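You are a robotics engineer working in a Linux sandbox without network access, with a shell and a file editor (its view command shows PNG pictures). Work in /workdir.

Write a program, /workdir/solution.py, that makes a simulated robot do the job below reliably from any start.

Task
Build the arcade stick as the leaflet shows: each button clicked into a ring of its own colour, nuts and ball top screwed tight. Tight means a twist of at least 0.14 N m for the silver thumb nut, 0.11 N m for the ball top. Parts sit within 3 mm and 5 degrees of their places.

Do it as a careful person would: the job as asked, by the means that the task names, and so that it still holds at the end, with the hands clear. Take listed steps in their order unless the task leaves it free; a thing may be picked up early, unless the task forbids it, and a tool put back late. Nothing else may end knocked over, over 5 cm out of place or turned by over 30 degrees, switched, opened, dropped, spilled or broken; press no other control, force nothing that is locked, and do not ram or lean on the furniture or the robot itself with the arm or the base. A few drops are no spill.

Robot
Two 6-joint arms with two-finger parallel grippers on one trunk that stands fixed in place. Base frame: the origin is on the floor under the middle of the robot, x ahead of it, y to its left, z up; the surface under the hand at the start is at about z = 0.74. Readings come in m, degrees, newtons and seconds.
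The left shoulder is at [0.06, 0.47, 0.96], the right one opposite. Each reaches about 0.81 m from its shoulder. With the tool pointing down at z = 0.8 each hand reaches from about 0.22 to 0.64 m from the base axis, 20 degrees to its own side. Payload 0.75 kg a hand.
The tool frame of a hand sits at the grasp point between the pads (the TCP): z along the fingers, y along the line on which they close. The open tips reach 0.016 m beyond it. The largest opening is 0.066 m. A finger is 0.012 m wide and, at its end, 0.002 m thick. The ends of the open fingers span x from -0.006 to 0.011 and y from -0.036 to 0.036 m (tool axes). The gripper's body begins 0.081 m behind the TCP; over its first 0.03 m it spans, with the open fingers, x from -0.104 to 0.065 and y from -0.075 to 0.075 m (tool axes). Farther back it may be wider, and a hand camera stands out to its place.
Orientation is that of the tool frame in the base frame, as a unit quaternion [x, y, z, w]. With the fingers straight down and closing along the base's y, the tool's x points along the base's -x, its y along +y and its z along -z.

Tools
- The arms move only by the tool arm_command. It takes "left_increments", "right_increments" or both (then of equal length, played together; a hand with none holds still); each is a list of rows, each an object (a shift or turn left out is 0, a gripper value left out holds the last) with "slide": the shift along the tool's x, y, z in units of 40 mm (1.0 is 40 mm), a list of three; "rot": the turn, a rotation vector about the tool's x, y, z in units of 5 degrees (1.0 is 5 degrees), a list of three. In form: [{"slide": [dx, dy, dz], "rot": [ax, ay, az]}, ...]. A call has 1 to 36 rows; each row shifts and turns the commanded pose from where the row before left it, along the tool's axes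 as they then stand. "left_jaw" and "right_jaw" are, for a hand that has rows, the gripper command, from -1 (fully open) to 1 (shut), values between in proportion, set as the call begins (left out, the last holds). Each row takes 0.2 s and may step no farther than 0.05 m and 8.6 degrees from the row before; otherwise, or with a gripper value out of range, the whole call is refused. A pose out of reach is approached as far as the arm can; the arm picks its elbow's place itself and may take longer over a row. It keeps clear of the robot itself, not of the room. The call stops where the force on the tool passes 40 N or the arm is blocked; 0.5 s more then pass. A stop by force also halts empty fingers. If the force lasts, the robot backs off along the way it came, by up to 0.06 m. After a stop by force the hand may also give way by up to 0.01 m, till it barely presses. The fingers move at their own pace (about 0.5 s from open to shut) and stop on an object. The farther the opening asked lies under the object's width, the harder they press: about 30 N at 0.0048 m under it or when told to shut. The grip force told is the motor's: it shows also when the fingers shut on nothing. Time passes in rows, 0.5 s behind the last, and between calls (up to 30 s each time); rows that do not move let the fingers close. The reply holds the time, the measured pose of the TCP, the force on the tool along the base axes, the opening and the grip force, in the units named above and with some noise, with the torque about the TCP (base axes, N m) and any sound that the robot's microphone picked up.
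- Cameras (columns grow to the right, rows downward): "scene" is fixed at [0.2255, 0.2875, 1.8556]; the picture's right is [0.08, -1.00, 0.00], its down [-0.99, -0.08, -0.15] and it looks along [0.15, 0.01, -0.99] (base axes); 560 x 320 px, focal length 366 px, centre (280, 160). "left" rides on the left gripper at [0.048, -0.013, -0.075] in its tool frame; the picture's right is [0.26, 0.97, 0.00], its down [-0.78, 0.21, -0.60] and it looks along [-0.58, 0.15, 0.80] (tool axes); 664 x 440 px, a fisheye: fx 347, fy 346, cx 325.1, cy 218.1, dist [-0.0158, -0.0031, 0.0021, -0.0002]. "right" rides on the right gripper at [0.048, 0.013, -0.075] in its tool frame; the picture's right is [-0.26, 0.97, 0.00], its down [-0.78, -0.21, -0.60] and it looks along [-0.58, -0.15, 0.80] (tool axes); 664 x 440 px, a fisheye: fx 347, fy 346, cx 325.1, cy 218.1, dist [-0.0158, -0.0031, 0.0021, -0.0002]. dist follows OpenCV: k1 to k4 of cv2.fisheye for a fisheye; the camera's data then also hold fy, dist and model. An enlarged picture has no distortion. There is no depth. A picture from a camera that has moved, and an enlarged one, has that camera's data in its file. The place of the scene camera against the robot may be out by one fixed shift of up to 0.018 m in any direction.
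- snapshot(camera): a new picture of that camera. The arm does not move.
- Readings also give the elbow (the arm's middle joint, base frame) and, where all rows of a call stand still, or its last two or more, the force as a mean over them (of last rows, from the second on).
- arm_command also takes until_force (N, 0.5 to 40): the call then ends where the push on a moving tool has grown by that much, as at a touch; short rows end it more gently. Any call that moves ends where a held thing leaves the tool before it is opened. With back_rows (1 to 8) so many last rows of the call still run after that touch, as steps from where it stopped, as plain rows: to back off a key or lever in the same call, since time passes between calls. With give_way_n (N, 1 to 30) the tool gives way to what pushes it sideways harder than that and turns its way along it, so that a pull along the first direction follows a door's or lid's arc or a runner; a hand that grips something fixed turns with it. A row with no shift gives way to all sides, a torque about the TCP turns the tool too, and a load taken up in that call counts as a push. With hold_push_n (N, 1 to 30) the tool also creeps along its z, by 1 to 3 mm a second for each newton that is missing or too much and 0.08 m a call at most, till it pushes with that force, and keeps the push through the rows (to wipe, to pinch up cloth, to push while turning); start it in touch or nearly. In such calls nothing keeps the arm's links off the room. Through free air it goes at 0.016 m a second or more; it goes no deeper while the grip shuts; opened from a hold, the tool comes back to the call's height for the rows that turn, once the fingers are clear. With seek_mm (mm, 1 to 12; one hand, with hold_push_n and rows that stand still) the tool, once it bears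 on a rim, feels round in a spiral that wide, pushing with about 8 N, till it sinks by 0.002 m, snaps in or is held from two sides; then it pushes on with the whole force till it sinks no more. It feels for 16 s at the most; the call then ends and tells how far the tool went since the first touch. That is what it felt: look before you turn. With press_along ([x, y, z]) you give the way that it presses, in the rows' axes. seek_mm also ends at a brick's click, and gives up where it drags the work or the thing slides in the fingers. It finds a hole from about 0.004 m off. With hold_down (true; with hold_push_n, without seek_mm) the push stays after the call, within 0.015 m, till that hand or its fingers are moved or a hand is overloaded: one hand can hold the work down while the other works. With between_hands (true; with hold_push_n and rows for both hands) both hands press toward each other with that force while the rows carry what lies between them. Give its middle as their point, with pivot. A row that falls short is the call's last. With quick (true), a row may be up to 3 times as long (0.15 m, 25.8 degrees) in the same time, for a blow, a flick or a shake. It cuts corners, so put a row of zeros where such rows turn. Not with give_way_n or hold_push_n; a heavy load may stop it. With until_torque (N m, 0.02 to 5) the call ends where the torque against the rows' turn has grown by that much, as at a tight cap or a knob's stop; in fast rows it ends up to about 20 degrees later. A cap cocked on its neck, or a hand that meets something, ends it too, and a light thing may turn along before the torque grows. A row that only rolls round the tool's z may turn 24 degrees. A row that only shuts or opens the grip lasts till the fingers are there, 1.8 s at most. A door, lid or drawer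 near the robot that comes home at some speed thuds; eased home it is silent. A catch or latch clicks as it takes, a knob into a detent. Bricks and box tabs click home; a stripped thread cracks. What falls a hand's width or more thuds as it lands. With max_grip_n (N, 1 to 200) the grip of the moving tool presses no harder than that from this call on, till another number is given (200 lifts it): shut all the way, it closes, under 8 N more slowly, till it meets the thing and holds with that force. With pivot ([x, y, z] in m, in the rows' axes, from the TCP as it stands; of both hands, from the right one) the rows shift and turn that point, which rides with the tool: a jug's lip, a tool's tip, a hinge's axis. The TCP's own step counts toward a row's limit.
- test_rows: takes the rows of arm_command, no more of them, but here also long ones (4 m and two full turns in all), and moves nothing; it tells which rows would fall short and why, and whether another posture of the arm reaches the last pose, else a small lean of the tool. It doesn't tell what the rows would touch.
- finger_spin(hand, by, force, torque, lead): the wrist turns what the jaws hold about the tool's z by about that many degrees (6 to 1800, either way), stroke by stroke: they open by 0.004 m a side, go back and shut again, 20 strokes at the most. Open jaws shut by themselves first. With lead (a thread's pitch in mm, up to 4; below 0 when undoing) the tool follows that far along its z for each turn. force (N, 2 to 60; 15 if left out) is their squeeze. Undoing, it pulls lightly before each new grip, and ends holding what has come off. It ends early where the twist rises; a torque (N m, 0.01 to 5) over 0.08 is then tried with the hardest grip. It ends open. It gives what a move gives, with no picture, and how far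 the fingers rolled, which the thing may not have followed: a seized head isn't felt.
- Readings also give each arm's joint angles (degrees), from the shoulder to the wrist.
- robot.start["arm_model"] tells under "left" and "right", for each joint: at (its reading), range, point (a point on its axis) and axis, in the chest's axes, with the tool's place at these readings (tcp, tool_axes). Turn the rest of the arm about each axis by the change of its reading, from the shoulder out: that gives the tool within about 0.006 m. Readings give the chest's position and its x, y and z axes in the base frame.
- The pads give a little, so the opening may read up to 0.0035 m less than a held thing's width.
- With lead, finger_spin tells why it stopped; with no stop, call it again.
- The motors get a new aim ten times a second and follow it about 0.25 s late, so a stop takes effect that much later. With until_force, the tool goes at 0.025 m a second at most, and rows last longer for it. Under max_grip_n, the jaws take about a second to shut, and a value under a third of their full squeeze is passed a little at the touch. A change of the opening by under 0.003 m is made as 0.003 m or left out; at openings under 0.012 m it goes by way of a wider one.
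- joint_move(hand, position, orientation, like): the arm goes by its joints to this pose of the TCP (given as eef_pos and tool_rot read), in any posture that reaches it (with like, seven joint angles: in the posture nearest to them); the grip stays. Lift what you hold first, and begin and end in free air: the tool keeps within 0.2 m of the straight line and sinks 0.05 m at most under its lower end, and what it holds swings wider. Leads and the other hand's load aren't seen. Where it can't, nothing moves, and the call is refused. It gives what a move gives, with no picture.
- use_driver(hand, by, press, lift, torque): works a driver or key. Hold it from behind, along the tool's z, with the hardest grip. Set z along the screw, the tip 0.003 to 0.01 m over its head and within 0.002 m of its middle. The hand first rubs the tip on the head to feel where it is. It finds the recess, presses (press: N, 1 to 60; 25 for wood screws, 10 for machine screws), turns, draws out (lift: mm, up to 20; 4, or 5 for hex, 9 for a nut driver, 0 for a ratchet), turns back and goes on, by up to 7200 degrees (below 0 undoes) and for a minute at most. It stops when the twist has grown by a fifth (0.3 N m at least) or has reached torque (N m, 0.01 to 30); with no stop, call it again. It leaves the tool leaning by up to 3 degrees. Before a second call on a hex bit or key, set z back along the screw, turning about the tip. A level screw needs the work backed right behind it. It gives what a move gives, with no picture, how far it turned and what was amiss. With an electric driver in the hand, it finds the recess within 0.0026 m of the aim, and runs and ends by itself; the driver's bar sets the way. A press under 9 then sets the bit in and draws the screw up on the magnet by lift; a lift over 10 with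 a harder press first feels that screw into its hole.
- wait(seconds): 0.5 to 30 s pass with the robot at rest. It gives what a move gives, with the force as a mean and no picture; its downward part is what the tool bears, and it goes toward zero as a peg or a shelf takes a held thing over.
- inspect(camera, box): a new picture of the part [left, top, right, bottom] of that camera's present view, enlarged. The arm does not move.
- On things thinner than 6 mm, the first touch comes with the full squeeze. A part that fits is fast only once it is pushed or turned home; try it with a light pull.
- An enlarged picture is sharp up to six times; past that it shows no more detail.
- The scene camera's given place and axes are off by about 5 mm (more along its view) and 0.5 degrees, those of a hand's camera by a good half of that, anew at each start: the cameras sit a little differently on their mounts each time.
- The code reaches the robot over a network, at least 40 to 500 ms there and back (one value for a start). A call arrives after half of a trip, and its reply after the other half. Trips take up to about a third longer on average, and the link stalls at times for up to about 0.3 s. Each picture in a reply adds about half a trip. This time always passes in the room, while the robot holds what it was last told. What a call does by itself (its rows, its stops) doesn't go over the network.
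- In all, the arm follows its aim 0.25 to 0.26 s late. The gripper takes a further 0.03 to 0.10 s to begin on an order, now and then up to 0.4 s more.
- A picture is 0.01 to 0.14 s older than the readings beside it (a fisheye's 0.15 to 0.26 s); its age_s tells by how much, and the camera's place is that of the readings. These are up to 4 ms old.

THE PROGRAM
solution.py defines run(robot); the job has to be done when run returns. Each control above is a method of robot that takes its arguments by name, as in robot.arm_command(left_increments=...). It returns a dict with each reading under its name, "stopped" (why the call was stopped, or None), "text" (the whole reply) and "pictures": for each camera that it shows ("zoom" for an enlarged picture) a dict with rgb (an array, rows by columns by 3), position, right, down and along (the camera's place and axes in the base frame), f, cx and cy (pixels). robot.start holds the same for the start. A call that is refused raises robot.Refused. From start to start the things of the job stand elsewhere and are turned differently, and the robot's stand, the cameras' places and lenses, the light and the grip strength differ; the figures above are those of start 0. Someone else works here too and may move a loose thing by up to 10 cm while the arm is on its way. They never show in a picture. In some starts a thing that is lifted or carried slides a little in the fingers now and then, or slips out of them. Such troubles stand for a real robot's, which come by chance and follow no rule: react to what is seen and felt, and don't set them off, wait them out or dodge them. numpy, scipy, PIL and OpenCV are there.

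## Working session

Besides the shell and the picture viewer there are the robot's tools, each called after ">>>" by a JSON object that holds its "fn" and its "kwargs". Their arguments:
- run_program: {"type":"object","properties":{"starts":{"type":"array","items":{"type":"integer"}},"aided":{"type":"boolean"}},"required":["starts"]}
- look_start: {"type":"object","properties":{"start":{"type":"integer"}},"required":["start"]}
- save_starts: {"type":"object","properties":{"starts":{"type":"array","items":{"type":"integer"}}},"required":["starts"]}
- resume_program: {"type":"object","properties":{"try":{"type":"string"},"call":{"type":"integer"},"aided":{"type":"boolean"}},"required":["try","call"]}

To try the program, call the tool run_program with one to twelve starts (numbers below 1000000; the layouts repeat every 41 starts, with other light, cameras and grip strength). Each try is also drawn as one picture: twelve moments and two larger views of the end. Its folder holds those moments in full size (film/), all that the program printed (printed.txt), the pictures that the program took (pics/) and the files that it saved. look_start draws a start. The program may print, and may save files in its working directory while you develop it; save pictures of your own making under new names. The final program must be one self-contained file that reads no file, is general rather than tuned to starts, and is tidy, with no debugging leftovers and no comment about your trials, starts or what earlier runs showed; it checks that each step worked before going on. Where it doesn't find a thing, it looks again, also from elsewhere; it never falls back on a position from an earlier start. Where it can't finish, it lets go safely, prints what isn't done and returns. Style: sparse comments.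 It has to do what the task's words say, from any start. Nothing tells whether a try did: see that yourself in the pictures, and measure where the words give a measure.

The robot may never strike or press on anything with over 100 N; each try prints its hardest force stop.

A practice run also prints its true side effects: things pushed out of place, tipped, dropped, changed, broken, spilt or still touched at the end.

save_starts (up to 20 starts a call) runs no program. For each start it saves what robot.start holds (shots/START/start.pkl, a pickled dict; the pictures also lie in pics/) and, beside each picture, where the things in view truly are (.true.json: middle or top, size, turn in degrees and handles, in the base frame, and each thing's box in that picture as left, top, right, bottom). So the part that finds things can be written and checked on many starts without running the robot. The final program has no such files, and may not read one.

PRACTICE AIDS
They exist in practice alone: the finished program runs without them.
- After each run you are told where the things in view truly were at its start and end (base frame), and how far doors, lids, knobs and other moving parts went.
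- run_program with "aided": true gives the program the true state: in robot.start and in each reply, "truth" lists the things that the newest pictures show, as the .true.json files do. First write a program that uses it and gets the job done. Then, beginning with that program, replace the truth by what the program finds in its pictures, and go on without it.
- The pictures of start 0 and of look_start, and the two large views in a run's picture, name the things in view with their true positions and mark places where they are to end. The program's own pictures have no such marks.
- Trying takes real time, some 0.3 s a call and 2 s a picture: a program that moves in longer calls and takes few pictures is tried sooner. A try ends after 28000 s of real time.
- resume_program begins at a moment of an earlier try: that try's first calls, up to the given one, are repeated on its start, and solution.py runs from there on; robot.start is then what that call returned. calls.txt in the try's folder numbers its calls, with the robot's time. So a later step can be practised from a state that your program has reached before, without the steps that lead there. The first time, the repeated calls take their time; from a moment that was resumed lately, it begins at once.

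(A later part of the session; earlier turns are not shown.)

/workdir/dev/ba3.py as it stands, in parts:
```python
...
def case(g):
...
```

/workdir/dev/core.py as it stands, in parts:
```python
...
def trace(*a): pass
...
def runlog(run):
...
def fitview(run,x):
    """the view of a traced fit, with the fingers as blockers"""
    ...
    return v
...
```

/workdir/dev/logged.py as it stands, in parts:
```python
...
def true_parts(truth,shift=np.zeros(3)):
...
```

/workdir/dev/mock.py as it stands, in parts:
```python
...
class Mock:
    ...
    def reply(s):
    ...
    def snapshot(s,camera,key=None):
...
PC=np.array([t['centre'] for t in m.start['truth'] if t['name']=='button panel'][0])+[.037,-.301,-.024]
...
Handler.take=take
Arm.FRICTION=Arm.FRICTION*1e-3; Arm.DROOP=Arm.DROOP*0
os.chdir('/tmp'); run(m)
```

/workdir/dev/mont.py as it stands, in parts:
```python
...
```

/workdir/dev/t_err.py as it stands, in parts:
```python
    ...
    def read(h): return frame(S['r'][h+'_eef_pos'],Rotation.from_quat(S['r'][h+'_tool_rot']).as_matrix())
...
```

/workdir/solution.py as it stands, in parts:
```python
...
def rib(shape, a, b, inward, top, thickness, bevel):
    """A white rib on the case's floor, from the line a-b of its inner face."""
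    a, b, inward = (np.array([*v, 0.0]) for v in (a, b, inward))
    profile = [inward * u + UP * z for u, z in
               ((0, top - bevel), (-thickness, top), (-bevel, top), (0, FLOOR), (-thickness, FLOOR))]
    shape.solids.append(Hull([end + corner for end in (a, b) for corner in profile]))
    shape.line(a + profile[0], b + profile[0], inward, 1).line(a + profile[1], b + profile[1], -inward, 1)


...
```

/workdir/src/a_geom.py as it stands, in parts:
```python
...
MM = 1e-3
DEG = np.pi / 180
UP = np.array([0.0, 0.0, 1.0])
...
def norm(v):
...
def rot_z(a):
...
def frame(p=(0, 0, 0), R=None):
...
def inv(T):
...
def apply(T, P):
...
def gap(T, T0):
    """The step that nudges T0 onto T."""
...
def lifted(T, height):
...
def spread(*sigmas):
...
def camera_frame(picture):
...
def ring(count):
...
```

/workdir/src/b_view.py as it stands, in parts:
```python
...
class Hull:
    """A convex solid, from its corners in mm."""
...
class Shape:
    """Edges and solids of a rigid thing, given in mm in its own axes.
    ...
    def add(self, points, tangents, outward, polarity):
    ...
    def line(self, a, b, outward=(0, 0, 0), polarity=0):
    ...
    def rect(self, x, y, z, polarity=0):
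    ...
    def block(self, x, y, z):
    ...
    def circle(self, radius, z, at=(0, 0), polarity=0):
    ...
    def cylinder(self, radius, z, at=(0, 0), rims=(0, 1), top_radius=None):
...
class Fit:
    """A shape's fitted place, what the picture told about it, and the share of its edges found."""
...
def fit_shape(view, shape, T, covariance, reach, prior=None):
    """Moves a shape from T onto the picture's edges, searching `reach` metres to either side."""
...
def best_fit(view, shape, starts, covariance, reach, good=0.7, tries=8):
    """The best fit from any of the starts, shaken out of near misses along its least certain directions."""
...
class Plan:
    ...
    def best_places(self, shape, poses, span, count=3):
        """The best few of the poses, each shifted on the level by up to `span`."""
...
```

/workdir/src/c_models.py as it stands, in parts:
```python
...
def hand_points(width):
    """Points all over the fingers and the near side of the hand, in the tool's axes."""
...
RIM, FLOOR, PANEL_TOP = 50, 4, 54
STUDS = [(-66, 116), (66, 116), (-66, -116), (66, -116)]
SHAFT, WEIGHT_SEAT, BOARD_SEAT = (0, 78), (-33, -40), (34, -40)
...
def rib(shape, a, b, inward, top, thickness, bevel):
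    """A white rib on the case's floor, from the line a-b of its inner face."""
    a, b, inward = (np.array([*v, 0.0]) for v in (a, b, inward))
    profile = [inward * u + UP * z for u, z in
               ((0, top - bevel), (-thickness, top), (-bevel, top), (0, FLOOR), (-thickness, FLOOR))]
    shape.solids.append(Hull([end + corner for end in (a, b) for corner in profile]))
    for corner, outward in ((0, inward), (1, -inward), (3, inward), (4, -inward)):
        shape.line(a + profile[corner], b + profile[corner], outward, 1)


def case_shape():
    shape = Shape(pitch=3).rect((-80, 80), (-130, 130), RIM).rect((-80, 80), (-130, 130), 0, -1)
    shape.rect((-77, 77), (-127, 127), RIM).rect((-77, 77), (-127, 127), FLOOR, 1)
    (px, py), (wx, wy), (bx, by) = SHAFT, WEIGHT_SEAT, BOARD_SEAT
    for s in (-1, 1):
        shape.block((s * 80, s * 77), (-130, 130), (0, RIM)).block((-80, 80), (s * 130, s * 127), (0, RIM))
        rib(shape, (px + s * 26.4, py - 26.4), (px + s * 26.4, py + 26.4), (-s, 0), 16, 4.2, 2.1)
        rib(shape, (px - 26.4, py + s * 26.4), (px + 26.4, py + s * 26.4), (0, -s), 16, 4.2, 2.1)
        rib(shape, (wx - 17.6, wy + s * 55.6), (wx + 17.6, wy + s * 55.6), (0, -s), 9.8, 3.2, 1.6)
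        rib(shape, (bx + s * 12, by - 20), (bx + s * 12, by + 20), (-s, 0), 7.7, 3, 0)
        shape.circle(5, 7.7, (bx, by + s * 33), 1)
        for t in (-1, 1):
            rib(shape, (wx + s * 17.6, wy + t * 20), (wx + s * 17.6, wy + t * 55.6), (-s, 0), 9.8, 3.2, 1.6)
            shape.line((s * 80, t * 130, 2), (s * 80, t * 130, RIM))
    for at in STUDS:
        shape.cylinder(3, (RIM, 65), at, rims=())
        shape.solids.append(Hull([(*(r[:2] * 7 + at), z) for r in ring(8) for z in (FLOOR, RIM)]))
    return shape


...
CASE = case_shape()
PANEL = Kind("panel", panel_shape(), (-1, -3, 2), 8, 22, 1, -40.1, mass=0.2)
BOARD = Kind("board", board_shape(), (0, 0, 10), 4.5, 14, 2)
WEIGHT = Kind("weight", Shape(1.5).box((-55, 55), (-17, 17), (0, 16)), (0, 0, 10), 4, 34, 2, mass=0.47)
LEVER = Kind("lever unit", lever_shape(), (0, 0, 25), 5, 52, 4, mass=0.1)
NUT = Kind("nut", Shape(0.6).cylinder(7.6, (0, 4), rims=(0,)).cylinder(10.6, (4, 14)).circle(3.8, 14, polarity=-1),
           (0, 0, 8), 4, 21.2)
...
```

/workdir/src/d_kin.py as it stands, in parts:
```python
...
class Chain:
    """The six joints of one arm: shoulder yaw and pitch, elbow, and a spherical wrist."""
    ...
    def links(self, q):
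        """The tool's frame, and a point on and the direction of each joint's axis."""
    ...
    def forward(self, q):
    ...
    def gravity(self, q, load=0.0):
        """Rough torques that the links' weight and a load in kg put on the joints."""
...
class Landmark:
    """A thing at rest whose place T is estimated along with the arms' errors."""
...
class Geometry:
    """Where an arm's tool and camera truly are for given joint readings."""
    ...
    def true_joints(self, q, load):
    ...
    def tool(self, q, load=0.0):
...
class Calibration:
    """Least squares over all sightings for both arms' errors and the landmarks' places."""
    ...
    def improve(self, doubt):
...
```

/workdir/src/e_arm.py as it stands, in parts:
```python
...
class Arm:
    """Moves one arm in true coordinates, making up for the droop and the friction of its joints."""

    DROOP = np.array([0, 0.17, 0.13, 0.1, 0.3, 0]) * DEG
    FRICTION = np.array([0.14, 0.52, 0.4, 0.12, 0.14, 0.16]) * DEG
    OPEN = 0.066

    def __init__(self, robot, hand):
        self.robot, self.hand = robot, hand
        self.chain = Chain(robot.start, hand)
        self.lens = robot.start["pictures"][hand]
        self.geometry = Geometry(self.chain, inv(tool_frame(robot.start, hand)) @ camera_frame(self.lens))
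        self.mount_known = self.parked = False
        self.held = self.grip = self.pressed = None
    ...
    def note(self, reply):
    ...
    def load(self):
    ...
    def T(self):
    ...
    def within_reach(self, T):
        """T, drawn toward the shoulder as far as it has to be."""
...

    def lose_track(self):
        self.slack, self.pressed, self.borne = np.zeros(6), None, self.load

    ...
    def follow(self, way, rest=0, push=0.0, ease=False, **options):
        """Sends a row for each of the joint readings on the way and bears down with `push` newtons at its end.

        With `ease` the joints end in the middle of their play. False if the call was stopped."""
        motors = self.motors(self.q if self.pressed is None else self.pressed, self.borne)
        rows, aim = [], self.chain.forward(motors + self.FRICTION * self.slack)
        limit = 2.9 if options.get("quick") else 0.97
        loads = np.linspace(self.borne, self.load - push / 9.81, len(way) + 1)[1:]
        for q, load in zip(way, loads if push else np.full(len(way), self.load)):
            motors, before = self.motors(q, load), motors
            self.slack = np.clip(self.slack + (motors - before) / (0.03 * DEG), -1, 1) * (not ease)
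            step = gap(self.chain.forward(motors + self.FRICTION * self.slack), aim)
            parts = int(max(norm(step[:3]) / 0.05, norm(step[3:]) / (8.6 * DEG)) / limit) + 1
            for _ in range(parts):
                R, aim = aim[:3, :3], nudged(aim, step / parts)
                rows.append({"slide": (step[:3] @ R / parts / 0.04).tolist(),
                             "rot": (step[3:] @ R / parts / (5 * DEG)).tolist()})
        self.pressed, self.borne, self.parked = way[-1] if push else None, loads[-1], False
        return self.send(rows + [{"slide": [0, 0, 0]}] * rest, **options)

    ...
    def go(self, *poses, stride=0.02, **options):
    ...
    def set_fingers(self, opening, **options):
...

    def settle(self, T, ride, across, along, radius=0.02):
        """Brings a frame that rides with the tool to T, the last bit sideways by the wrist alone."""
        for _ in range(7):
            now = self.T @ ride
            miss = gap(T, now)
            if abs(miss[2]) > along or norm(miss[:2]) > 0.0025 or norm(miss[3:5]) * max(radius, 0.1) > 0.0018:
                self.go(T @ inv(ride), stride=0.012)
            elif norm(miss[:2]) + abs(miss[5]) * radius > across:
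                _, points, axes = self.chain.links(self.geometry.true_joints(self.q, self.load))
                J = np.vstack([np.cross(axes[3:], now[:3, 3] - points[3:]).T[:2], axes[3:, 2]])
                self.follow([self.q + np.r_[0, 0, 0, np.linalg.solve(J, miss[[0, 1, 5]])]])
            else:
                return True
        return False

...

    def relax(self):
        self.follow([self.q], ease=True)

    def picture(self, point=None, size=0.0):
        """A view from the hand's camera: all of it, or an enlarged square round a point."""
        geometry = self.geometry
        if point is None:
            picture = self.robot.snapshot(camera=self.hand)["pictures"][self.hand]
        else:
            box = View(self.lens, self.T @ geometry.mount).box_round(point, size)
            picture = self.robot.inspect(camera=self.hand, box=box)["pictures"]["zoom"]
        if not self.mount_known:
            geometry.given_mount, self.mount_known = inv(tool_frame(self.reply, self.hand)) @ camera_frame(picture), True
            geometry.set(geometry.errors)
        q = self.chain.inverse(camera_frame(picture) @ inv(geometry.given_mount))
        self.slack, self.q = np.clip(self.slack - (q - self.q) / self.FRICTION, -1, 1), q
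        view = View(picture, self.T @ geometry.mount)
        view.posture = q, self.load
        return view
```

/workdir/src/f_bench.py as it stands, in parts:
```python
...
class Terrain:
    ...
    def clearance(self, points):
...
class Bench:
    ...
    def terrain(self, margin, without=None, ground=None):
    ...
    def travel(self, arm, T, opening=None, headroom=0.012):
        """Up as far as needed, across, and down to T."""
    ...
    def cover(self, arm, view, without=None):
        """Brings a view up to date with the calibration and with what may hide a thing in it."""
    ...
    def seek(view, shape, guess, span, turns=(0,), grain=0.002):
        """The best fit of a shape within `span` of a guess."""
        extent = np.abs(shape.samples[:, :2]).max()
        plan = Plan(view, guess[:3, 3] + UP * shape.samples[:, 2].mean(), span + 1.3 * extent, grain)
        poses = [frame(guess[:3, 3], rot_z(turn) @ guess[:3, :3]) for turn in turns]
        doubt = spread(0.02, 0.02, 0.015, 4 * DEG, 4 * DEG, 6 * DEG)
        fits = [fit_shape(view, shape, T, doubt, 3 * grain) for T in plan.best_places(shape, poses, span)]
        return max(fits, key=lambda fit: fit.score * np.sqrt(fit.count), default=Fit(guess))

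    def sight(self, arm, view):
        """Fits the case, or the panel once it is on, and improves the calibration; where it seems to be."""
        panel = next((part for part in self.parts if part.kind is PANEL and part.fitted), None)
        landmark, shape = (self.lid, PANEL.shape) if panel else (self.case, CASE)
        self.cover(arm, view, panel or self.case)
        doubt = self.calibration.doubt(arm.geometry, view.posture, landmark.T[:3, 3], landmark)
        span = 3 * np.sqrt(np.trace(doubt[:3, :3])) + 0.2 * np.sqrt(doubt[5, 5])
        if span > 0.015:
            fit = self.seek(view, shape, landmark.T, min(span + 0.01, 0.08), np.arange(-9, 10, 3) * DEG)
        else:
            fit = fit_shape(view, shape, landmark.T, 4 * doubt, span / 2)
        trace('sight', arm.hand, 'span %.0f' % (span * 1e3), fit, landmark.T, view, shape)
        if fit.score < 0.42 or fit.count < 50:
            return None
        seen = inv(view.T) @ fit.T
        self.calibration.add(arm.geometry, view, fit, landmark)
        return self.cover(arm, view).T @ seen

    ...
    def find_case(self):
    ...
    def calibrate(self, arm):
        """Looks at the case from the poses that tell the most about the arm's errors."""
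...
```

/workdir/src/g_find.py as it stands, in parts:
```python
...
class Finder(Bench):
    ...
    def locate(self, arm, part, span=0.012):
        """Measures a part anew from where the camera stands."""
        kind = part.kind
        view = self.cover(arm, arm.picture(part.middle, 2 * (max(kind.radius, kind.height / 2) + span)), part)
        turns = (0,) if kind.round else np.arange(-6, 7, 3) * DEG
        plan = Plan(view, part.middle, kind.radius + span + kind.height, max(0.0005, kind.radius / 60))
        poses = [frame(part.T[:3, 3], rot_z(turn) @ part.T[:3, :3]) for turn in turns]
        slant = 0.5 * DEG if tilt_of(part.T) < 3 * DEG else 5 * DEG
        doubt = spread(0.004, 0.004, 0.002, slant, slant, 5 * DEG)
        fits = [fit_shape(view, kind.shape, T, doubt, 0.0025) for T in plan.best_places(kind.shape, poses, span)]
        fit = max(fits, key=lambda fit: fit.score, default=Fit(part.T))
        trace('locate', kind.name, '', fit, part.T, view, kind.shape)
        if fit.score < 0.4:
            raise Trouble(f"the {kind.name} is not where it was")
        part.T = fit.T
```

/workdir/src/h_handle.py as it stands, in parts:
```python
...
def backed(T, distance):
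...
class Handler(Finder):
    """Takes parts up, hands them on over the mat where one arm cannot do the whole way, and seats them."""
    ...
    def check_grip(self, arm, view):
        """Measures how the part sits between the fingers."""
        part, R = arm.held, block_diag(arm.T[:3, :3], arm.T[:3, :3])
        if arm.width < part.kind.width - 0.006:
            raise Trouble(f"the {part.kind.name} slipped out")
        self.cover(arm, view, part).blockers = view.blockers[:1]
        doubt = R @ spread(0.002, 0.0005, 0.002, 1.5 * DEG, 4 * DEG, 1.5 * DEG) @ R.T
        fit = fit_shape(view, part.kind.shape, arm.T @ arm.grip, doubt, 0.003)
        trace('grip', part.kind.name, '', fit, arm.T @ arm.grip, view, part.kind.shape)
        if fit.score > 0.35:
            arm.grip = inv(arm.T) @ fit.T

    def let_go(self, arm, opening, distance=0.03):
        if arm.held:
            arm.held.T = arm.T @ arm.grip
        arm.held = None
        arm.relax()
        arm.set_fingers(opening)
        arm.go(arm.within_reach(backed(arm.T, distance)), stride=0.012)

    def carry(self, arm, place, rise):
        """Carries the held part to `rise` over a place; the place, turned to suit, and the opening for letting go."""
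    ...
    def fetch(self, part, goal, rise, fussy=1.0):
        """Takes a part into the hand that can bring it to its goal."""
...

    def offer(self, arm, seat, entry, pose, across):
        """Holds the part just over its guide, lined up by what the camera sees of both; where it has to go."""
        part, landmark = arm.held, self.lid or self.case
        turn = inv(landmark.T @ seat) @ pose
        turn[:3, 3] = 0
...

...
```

View /workdir/pics/v.png

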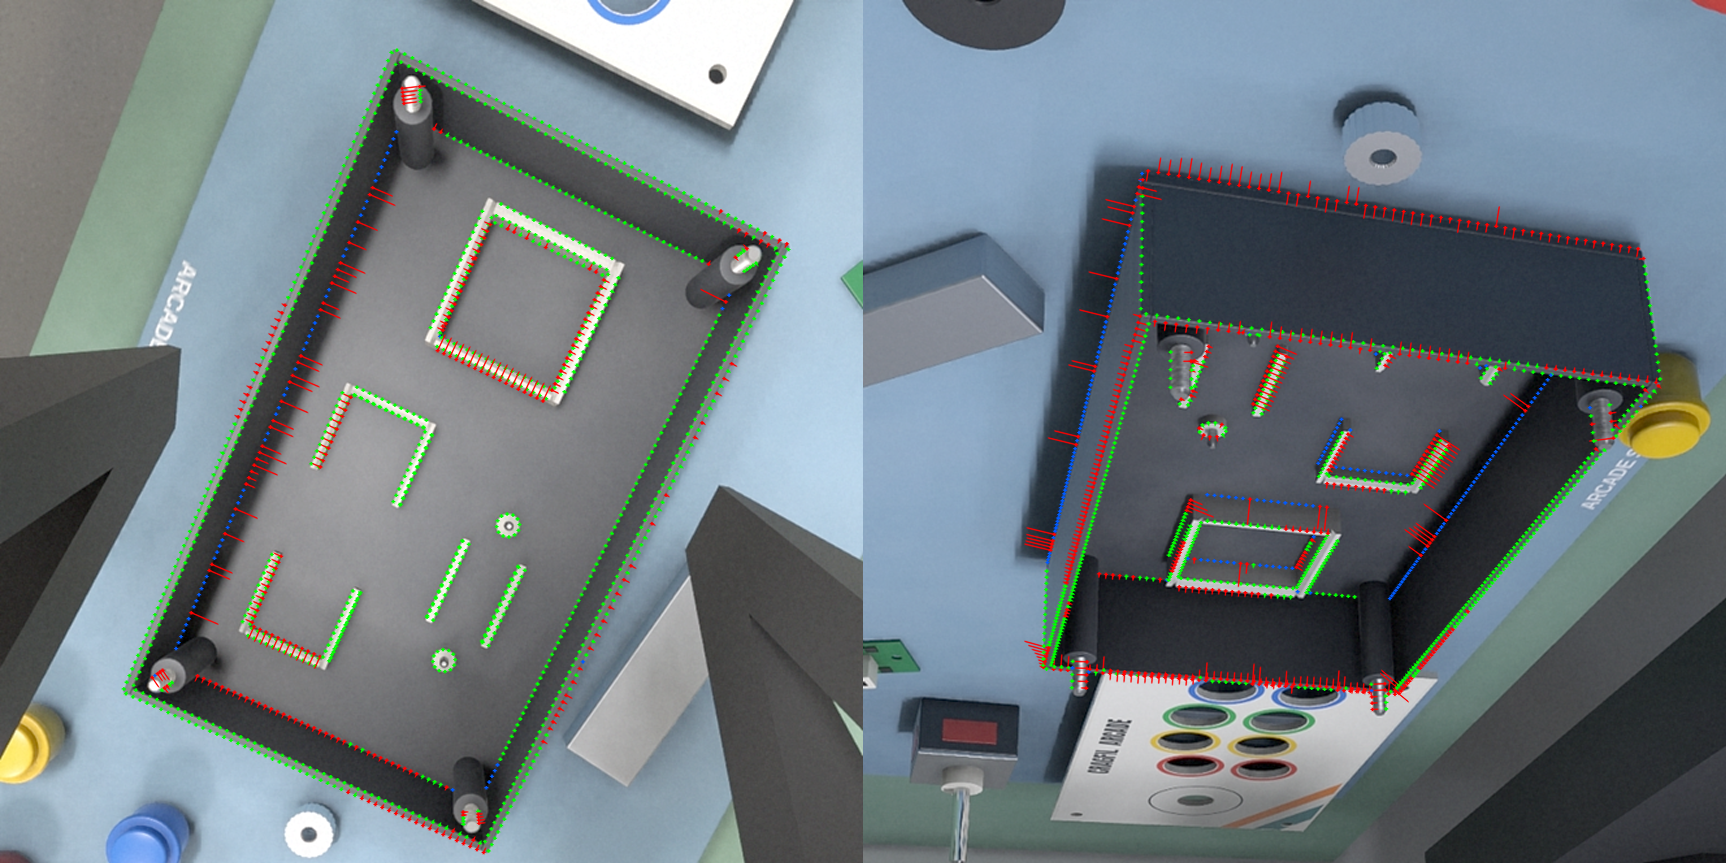

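```bash
cd /workdir; cat > dev/calv.py <<'E'
from core import *
def variant(foot,floor,base,inner,chamfer,studs=1):
    def rib(shape,a,b,inward,top,th,bev):
        a,b,inward=(np.array([*v,0.]) for v in(a,b,inward)); pr=[inward*u+UP*z for u,z in((0,top-bev),(-th,top),(-bev,top),(0,FLOOR),(-th,FLOOR))]
        shape.solids.append(Hull([e+c for e in(a,b) for c in pr]))
        for c,o,p in [(0,inward,1),(1,-inward,1)]+[(3,inward,1),(4,-inward,1)]*base+[(2,inward,0)]*(chamfer and bev>0): shape.line(a+pr[c],b+pr[c],o,p)
    s=Shape(3).rect((-80,80),(-130,130),RIM)
    if foot: s.rect((-80,80),(-130,130),0,-1)
    if inner: s.rect((-77,77),(-127,127),RIM,-1*(inner>1))
    if floor: s.rect((-77,77),(-127,127),FLOOR,1)
    (px,py),(wx,wy),(bx,by)=SHAFT,WEIGHT_SEAT,BOARD_SEAT
    for a in(-1,1):
        s.block((a*80,a*77),(-130,130),(0,RIM)).block((-80,80),(a*130,a*127),(0,RIM))
        rib(s,(px+a*26.4,py-26.4),(px+a*26.4,py+26.4),(-a,0),16,4.2,2.1); rib(s,(px-26.4,py+a*26.4),(px+26.4,py+a*26.4),(0,-a),16,4.2,2.1)
        rib(s,(wx-17.6,wy+a*55.6),(wx+17.6,wy+a*55.6),(0,-a),9.8,3.2,1.6); rib(s,(bx+a*12,by-20),(bx+a*12,by+20),(-a,0),7.7,3,0); s.circle(5,7.7,(bx,by+a*33),1)
        for t in(-1,1): rib(s,(wx+a*17.6,wy+t*20),(wx+a*17.6,wy+t*55.6),(-a,0),9.8,3.2,1.6); s.line((a*80,t*130,2),(a*80,t*130,RIM))
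    for at in STUDS:
        if studs: s.cylinder(3,(RIM,65),at,rims=())
        s.solids.append(Hull([(*(r[:2]*7+at),z) for r in ring(8) for z in(FLOOR,RIM)]))
    return s
def setup(run):
    L,F,fits=runlog(run); st=pickle.load(open(glob.glob(f'../runs/{run}/start.pkl')[0],'rb')); V=[]
    for x in fits:
        if x['tag'] in('sight','case') and L[x['call']-1][0]=='inspect':
            v=fitview(run,x); v.T0=best_fit(v,CASE,[x['T']],spread(.02,.02,.02,.07,.07,.1),.005,tries=20,good=.6); v.pic=load(F[x['call']]); V.append(v)
    return st,V
def evaluate(st,V,shape,verbose=False):
    G={}
    for v in V:
        if v.hand not in G: ch=Chain(st,v.hand); G[v.hand]=Geometry(ch,inv(ch.forward(v.posture[0]))@camera_frame(v.pic))
    cal=Calibration(G.values()); case=Landmark(frame([*V[3].T0.T[:2,3],.748]),spread(.05,.05,.01,1e-3,1e-3,.1)); sc=[]
    for v in V:
        f=fit_shape(v,shape,v.T0.T,spread(.02,.02,.02,.07,.07,.1),.0015)
        if v.T0.score>.33: cal.add(G[v.hand],v,f,case); sc.append(f.score)
    for _ in range(10): cal.improve(.02)
    r=np.array([gap(g.tool(*p)@g.mount@seen,case.T)*U for g,p,seen,_,_ in cal.sightings])
    if verbose: print(np.c_[r,sc].round(2))
    return r,sc
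if __name__=='__main__':
    D=[setup(r) for r in('012_start0','012_start1','012_start8')]
    for k in((1,0,0,0,0),(1,1,1,1,0),(0,0,0,1,0),(0,0,0,2,0),(0,1,0,1,0),(0,0,0,1,1),(0,0,0,1,1,0),(1,0,0,1,1,0)):
        R=[evaluate(st,V,variant(*k)) for st,V in D]; r=np.vstack([a for a,_ in R]); print(k,len(r),np.sqrt((r**2).mean(0)).round(2),np.median(abs(r),0).round(2),np.concatenate([b for _,b in R]).mean().round(2))
    evaluate(*D[2],variant(0,0,0,1,1),True)
E
cd dev; python3 calv.py
```

```text
(1, 0, 0, 0, 0) 56 [0.26 0.39 0.46 0.13 0.18 0.07] [0.17 0.17 0.24 0.07 0.09 0.03] 0.62
(1, 1, 1, 1, 0) 56 [0.25 0.36 0.43 0.1  0.11 0.06] [0.17 0.16 0.23 0.05 0.05 0.03] 0.56
(0, 0, 0, 1, 0) 56 [0.24 0.35 0.4  0.07 0.11 0.06] [0.18 0.18 0.2  0.05 0.05 0.03] 0.66
(0, 0, 0, 2, 0) 56 [0.24 0.36 0.4  0.07 0.12 0.06] [0.17 0.18 0.2  0.05 0.05 0.03] 0.66
(0, 1, 0, 1, 0) 56 [0.24 0.35 0.42 0.09 0.11 0.06] [0.17 0.19 0.22 0.05 0.05 0.03] 0.61
(0, 0, 0, 1, 1) 56 [0.24 0.36 0.39 0.07 0.11 0.06] [0.18 0.18 0.2  0.05 0.05 0.03] 0.59
(0, 0, 0, 1, 1, 0) 56 [0.25 0.38 0.4  0.07 0.12 0.07] [0.17 0.19 0.2  0.05 0.05 0.03] 0.6
(1, 0, 0, 1, 1, 0) 56 [0.25 0.36 0.42 0.08 0.13 0.06] [0.18 0.15 0.22 0.04 0.07 0.02] 0.58
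[[-0.02 -0.04  0.24  0.11 -0.01 -0.04  0.62]
 [-0.12  0.28  0.09 -0.06  0.06 -0.01  0.62]
 [-0.02  0.51  0.33  0.11 -0.07 -0.02  0.57]
 [ 0.25 -0.06 -0.15 -0.08 -0.04 -0.    0.59]
 [-0.04 -0.08 -0.05 -0.11  0.08 -0.03  0.58]
 [-0.03  0.18  0.08 -0.15  0.02 -0.01  0.54]
 [-0.05  0.11 -0.08 -0.12  0.06 -0.04  0.5 ]
 [ 0.25 -0.23 -0.43  0.03 -0.05  0.11  0.49]
 [ 0.03  0.06  0.3  -0.04  0.04  0.01  0.72]
 [-0.24  0.83 -0.71  0.07  0.2  -0.01  0.54]
 [-0.12  0.95 -0.4   0.08  0.17 -0.01  0.54]
 [ 0.53  1.   -0.53  0.01 -0.24  0.09  0.56]
 [-0.25 -0.25 -0.1  -0.08  0.02 -0.07  0.66]
 [-0.01 -0.09 -0.01 -0.03  0.31  0.03  0.61]
 [ 0.26 -0.38 -0.2  -0.02 -0.05 -0.04  0.68]
 [ 0.    0.21  0.27 -0.03  0.02 -0.01  0.72]
 [-0.36 -0.08  0.43 -0.09 -0.09 -0.01  0.73]]
```

```bash
cd /workdir; python3 - <<'E'
p='src/c_models.py'; s=open(p).read()
s=s.replace("""    for corner, outward in ((0, inward), (1, -inward), (3, inward), (4, -inward)):
        shape.line(a + profile[corner], b + profile[corner], outward, 1)
""","""    shape.line(a + profile[0], b + profile[0], inward, 1).line(a + profile[1], b + profile[1], -inward, 1)
""")
s=s.replace("""rect((-80, 80), (-130, 130), 0, -1)
    shape.rect((-77, 77), (-127, 127), RIM).rect((-77, 77), (-127, 127), FLOOR, 1)
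""","""rect((-77, 77), (-127, 127), RIM)
""").replace("shape = Shape(pitch=3).rect((-80, 80), (-130, 130), RIM)","shape = Shape(pitch=2.5).rect((-80, 80), (-130, 130), RIM)")
open(p,'w').write(s)

p='src/e_arm.py'; s=open(p).read()
s=s.replace("    FRICTION = np.array([0.14, 0.52, 0.4, 0.12, 0.14, 0.16]) * DEG\n","    FRICTION = np.array([0.12, 0.2, 0.32, 0.12, 0.11, 0.14]) * DEG\n    LOAD_FRICTION = np.array([0, 0.095, 0, 0, 0, 0]) * DEG\n")
s=s.replace('''    def lose_track(self):''','''    def play(self, q):
        return self.FRICTION + self.LOAD_FRICTION * np.abs(self.chain.gravity(q, self.load))

    def lose_track(self):''')
s=s.replace("self.chain.forward(motors + self.FRICTION * self.slack)","self.chain.forward(motors + self.play(motors) * self.slack)").replace("(q - self.q) / self.FRICTION","(q - self.q) / self.play(q)")
a=s.index('    def settle('); b=s.index('    def relax(')
s=s[:a]+'''    def wrist_step(self, point, shift, yaw=0.0):
        """The change of the wrist's joints that shifts a point on the tool sideways."""
        _, points, axes = self.chain.links(self.geometry.true_joints(self.q, self.load))
        J = np.vstack([np.cross(axes[3:], point - points[3:]).T[:2], axes[3:, 2]])
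        return np.r_[0, 0, 0, np.linalg.solve(J, [shift[0], shift[1], yaw])]

    def settle(self, T, ride, across, along, radius=0.0):
        """Brings a frame that rides with the tool to T, the last bit sideways by the wrist alone."""
        for _ in range(7):
            now = self.T @ ride
            miss = gap(T, now)
            if abs(miss[2]) > along or norm(miss[:2]) > 0.003 or norm(miss[3:5]) * max(radius, 0.07) > 0.0018:
                self.go(T @ inv(ride), stride=0.012)
            elif norm(miss[:2]) + abs(miss[5]) * radius > across:
                step = self.wrist_step(now[:3, 3], miss, miss[5])
                self.follow([self.q + 0.8 * step * (np.abs(step) > 0.09 * DEG)])
            else:
                return True
        return False

    def press(self, T, push, stride=0.004):
        """Goes to T or as near as it can get, and bears down."""
        way = self.way([T], stride, q=self.pressed)
        return self.follow(way + way[-1:] * int(1 + push / 8), 1, push)

    def stir(self, point, radius, push):
        """Keeps pressing and takes a point on the tool once round a circle."""
        middle = self.pressed
        self.follow([middle + self.wrist_step(point, radius * out) for out in ring(8)[np.r_[:8, 0]]] + [middle], 0, push)

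'''+s[b:]
open(p,'w').write(s)

p='src/f_bench.py'; s=open(p).read()
s=s.replace('''        fits = [fit_shape(view, shape, T, doubt, 3 * grain) for T in plan.best_places(shape, poses, span)]
        return max(fits, key=lambda fit: fit.score * np.sqrt(fit.count), default=Fit(guess))
''','''        return best_fit(view, shape, plan.best_places(shape, poses, span) or [guess], doubt, 4 * grain, 0.6, 20)
''')
s=s.replace("fit = fit_shape(view, shape, landmark.T, 4 * doubt, span / 2)","fit = best_fit(view, shape, [landmark.T], 4 * doubt, max(span / 2, 0.002), 0.6)")
open(p,'w').write(s)

p='src/h_handle.py'; s=open(p).read()
s=s.replace("        self.cover(arm, view, part).blockers = view.blockers[:1]\n","        del self.cover(arm, view, part).blockers[1:]\n")
s=s.replace("fit = fit_shape(view, part.kind.shape, arm.T @ arm.grip, doubt, 0.003)","fit = best_fit(view, part.kind.shape, [arm.T @ arm.grip], doubt, 0.003, 0.55)")
s=s.replace('''    def let_go(self, arm, opening, distance=0.03):''','''    def let_go(self, arm, opening):
        """Opens the fingers a little, draws back till there is room, and opens them wide."""''')
s=s.replace('''        arm.go(arm.within_reach(backed(arm.T, distance)), stride=0.012)
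''','''        terrain, clear = self.terrain(0.004), arm.within_reach(backed(arm.T, 0.025))
        while terrain.clearance(apply(clear, hand_points(arm.OPEN))) < 0.008 and clear[2, 3] < arm.T[2, 3] + 0.1:
            clear = arm.within_reach(lifted(clear, 0.01))
        arm.go(arm.within_reach(backed(arm.T, 0.025)), clear, stride=0.012)
        arm.set_fingers(arm.OPEN)
''')
a=s.index('    def offer(')
s=s[:a]+'''    def offer(self, arm, seat, entry, pose):
        """Holds the part just over its guide, lined up by what the camera sees of both; where it has to go."""
        kind, landmark = arm.held.kind, self.lid or self.case
        R = pose[:3, :3]
        for height, across in ((0.007, 0.0015), (0.003, 0.0007)):
            view = arm.picture()
            self.check_grip(arm, view)
            seen = self.sight(arm, view)
            pose = frame(apply(landmark.T if seen is None else seen, seat[:3, 3]), R)
            ok = arm.settle(lifted(pose, entry + height), arm.grip, across, height / 2, 0.0 if kind.round else kind.radius)
            trace('offer', ok, gap(arm.T @ arm.grip, lifted(pose, entry)))
        return pose

    def insert(self, arm, pose, entry, push):
        """Lowers the part into its guide, feeling round if it lands on the rim; how far it stays over its seat."""
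        def miss():
            trace('insert', gap(arm.T @ arm.grip, pose), arm.reply[arm.hand + '_wrist_force'])
            return gap(arm.T @ arm.grip, pose)[:3]

        now = arm.T @ arm.grip
        arm.press(frame(pose[:3, 3] + (entry - 0.002) * UP, now[:3, :3]) @ inv(arm.grip), 3)
        for radius in (0.002, 0.003, 0.004, None):
            if miss()[2] < entry - 0.0022:
                arm.press(lifted(arm.T, -miss()[2]), push)
                break
            if radius is None or arm.pressed is None:
                break
            arm.stir((arm.T @ arm.grip)[:3, 3], radius, 3)
        return miss()[2]
'''
open(p,'w').write(s)
p='src/g_find.py'; s=open(p).read()
s=s.replace('''        fits = [fit_shape(view, kind.shape, T, doubt, 0.0025) for T in plan.best_places(kind.shape, poses, span)]
        fit = max(fits, key=lambda fit: fit.score, default=Fit(part.T))
''','''        fit = best_fit(view, kind.shape, plan.best_places(kind.shape, poses, span) or [part.T], doubt, 0.0025, 0.55)
''').replace('fit.score < 0.4:','fit.score < 0.33:')
open(p,'w').write(s)
E
cat > dev/t_1.py <<'E'
def test(robot):
    b=Handler(robot); L,R=b.arms
    b.find_case(); b.calibrate(L)
    PP=np.array([t['centre'] for t in robot.start['truth'] if t['name']=='button panel'][0]); PC=PP+[.037,-.301,0]; PC[2]=.748
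    shift=b.case.T[:3,3]-PC; trace('case',gap(b.case.T,frame(PC)))
    b.parts=true_parts(robot.start['truth'],shift)
    b.calibrate(R); trace('case',gap(b.case.T,frame(PC))); shift=b.case.T[:3,3]-PC
    def refresh():
        robot.snapshot(camera='scene'); fitted=[p for p in b.parts if p.fitted]
        b.parts=fitted+[p for p in true_parts(robot.truth,shift) if abs(apply(inv(b.case.T),p.middle)[:2]/[.08,.13]).max()>1]
    def get(kind,seat,entry,rise,push,colour=None,fussy=1):
        for k in range(3):
            try:
                refresh(); goal=b.case.T@seat
                part=min((p for p in b.parts if p.kind is kind and not p.fitted and p.tilt<5 and p.colour==colour),key=lambda p:norm(p.middle-goal[:3,3]))
                arm=b.fetch(part,goal,rise*MM,fussy); break
            except Trouble as e:
                trace('trouble',e)
                if L.held or R.held or k==2: raise
        pose,opening=b.carry(arm,goal,rise*MM)
        pose=b.offer(arm,seat,entry*MM,pose)
        b.insert(arm,pose,entry*MM,push); b.check_grip(arm,arm.picture())
        return arm,part,pose,opening
    def done(arm,part,pose,opening):
        b.let_go(arm,opening); part.fitted=True
        try: b.locate(arm,part)
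        except Trouble as e: trace('trouble',e)
        trace('placed',gap(part.T,pose))
    at=lambda xy,z,yaw=0:frame(np.array([*xy,z])*MM,rot_z(yaw*DEG))
    for kind,seat,entry,rise in((BOARD,at(BOARD_SEAT,7.7,90),7.3,22),(WEIGHT,at(WEIGHT_SEAT,FLOOR,90),6,20),(LEVER,at(SHAFT,FLOOR),12,26),(PANEL,at((0,0),RIM),16,58)):
        done(*get(kind,seat,entry,rise,3))
    b.lid=Landmark(b.case.T@at((0,0),RIM),spread(*[.5*MM]*3,*[.1*DEG]*3))
    for xy,lead,torque in((STUDS[0],1.0,.2),(STUDS[2],1.5,.3)):
        arm,part,pose,opening=get(NUT,at(xy,4)@frame([0,0,0]) if 0 else at(xy,PANEL_TOP),12,26,3,fussy=3) if 0 else (None,)*4
        seat=at(xy,PANEL_TOP); lid=b.lid; b.lid=None
        off=b.offer; b.offer=lambda a,s,e,p:(setattr(b,'lid',lid),off(a,at(xy,4),e,p))[1]
        arm,part,pose,opening=get(NUT,seat,12,26,3,fussy=3); b.offer=off
        arm.relax()
        for k in range(4):
            arm.note(robot.finger_spin(hand=arm.hand,by=720,lead=lead,torque=torque)); arm.lose_track(); trace('spin',gap(arm.T@arm.grip,pose),arm.width,robot.text[:300].replace('\n','|'))
            arm.picture(pose[:3,3]+.01*UP,.06)
            if arm.stopped: break
        done(arm,part,pose,opening)
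    b.travel(L,None); robot.snapshot(camera='scene')
E
sed -i 's/^def fit_shape.*/&\ndef best_fit(view,shape,starts,*a): return fit_shape(view,shape,starts[0],0,0)/; s/^Arm.FRICTION=/Arm.LOAD_FRICTION=Arm.LOAD_FRICTION*0; Arm.FRICTION=/' dev/mock.py; dev/build.sh dev/t_1.py && python3 dev/mock.py 1; tail -5 /tmp/log.txt | cut -c1-150; python3 dev/mock.py 8;  grep route /tmp/log.txt
```

```text
1406 solution.py
Traceback (most recent call last):
  File "solution.py", line 1351, in run
  File "solution.py", line 1399, in test
  File "solution.py", line 1378, in get
  File "solution.py", line 1277, in fetch
  File "solution.py", line 1198, in next_move
Trouble: the nut cannot be brought to its place

real 8 s, sim 166 s
  File "solution.py", line 1378, in get
  File "solution.py", line 1277, in fetch
  File "solution.py", line 1198, in next_move
Trouble: the nut cannot be brought to its place

Traceback (most recent call last):
  File "solution.py", line 1351, in run
  File "solution.py", line 1393, in test
  File "solution.py", line 1378, in get
  File "solution.py", line 1277, in fetch
  File "solution.py", line 1198, in next_move
Trouble: the weight cannot be brought to its place

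real 6 s, sim 73 s
  38   40s route board left 0 [0.4261 0.0874 0.7556] 0.01496
```

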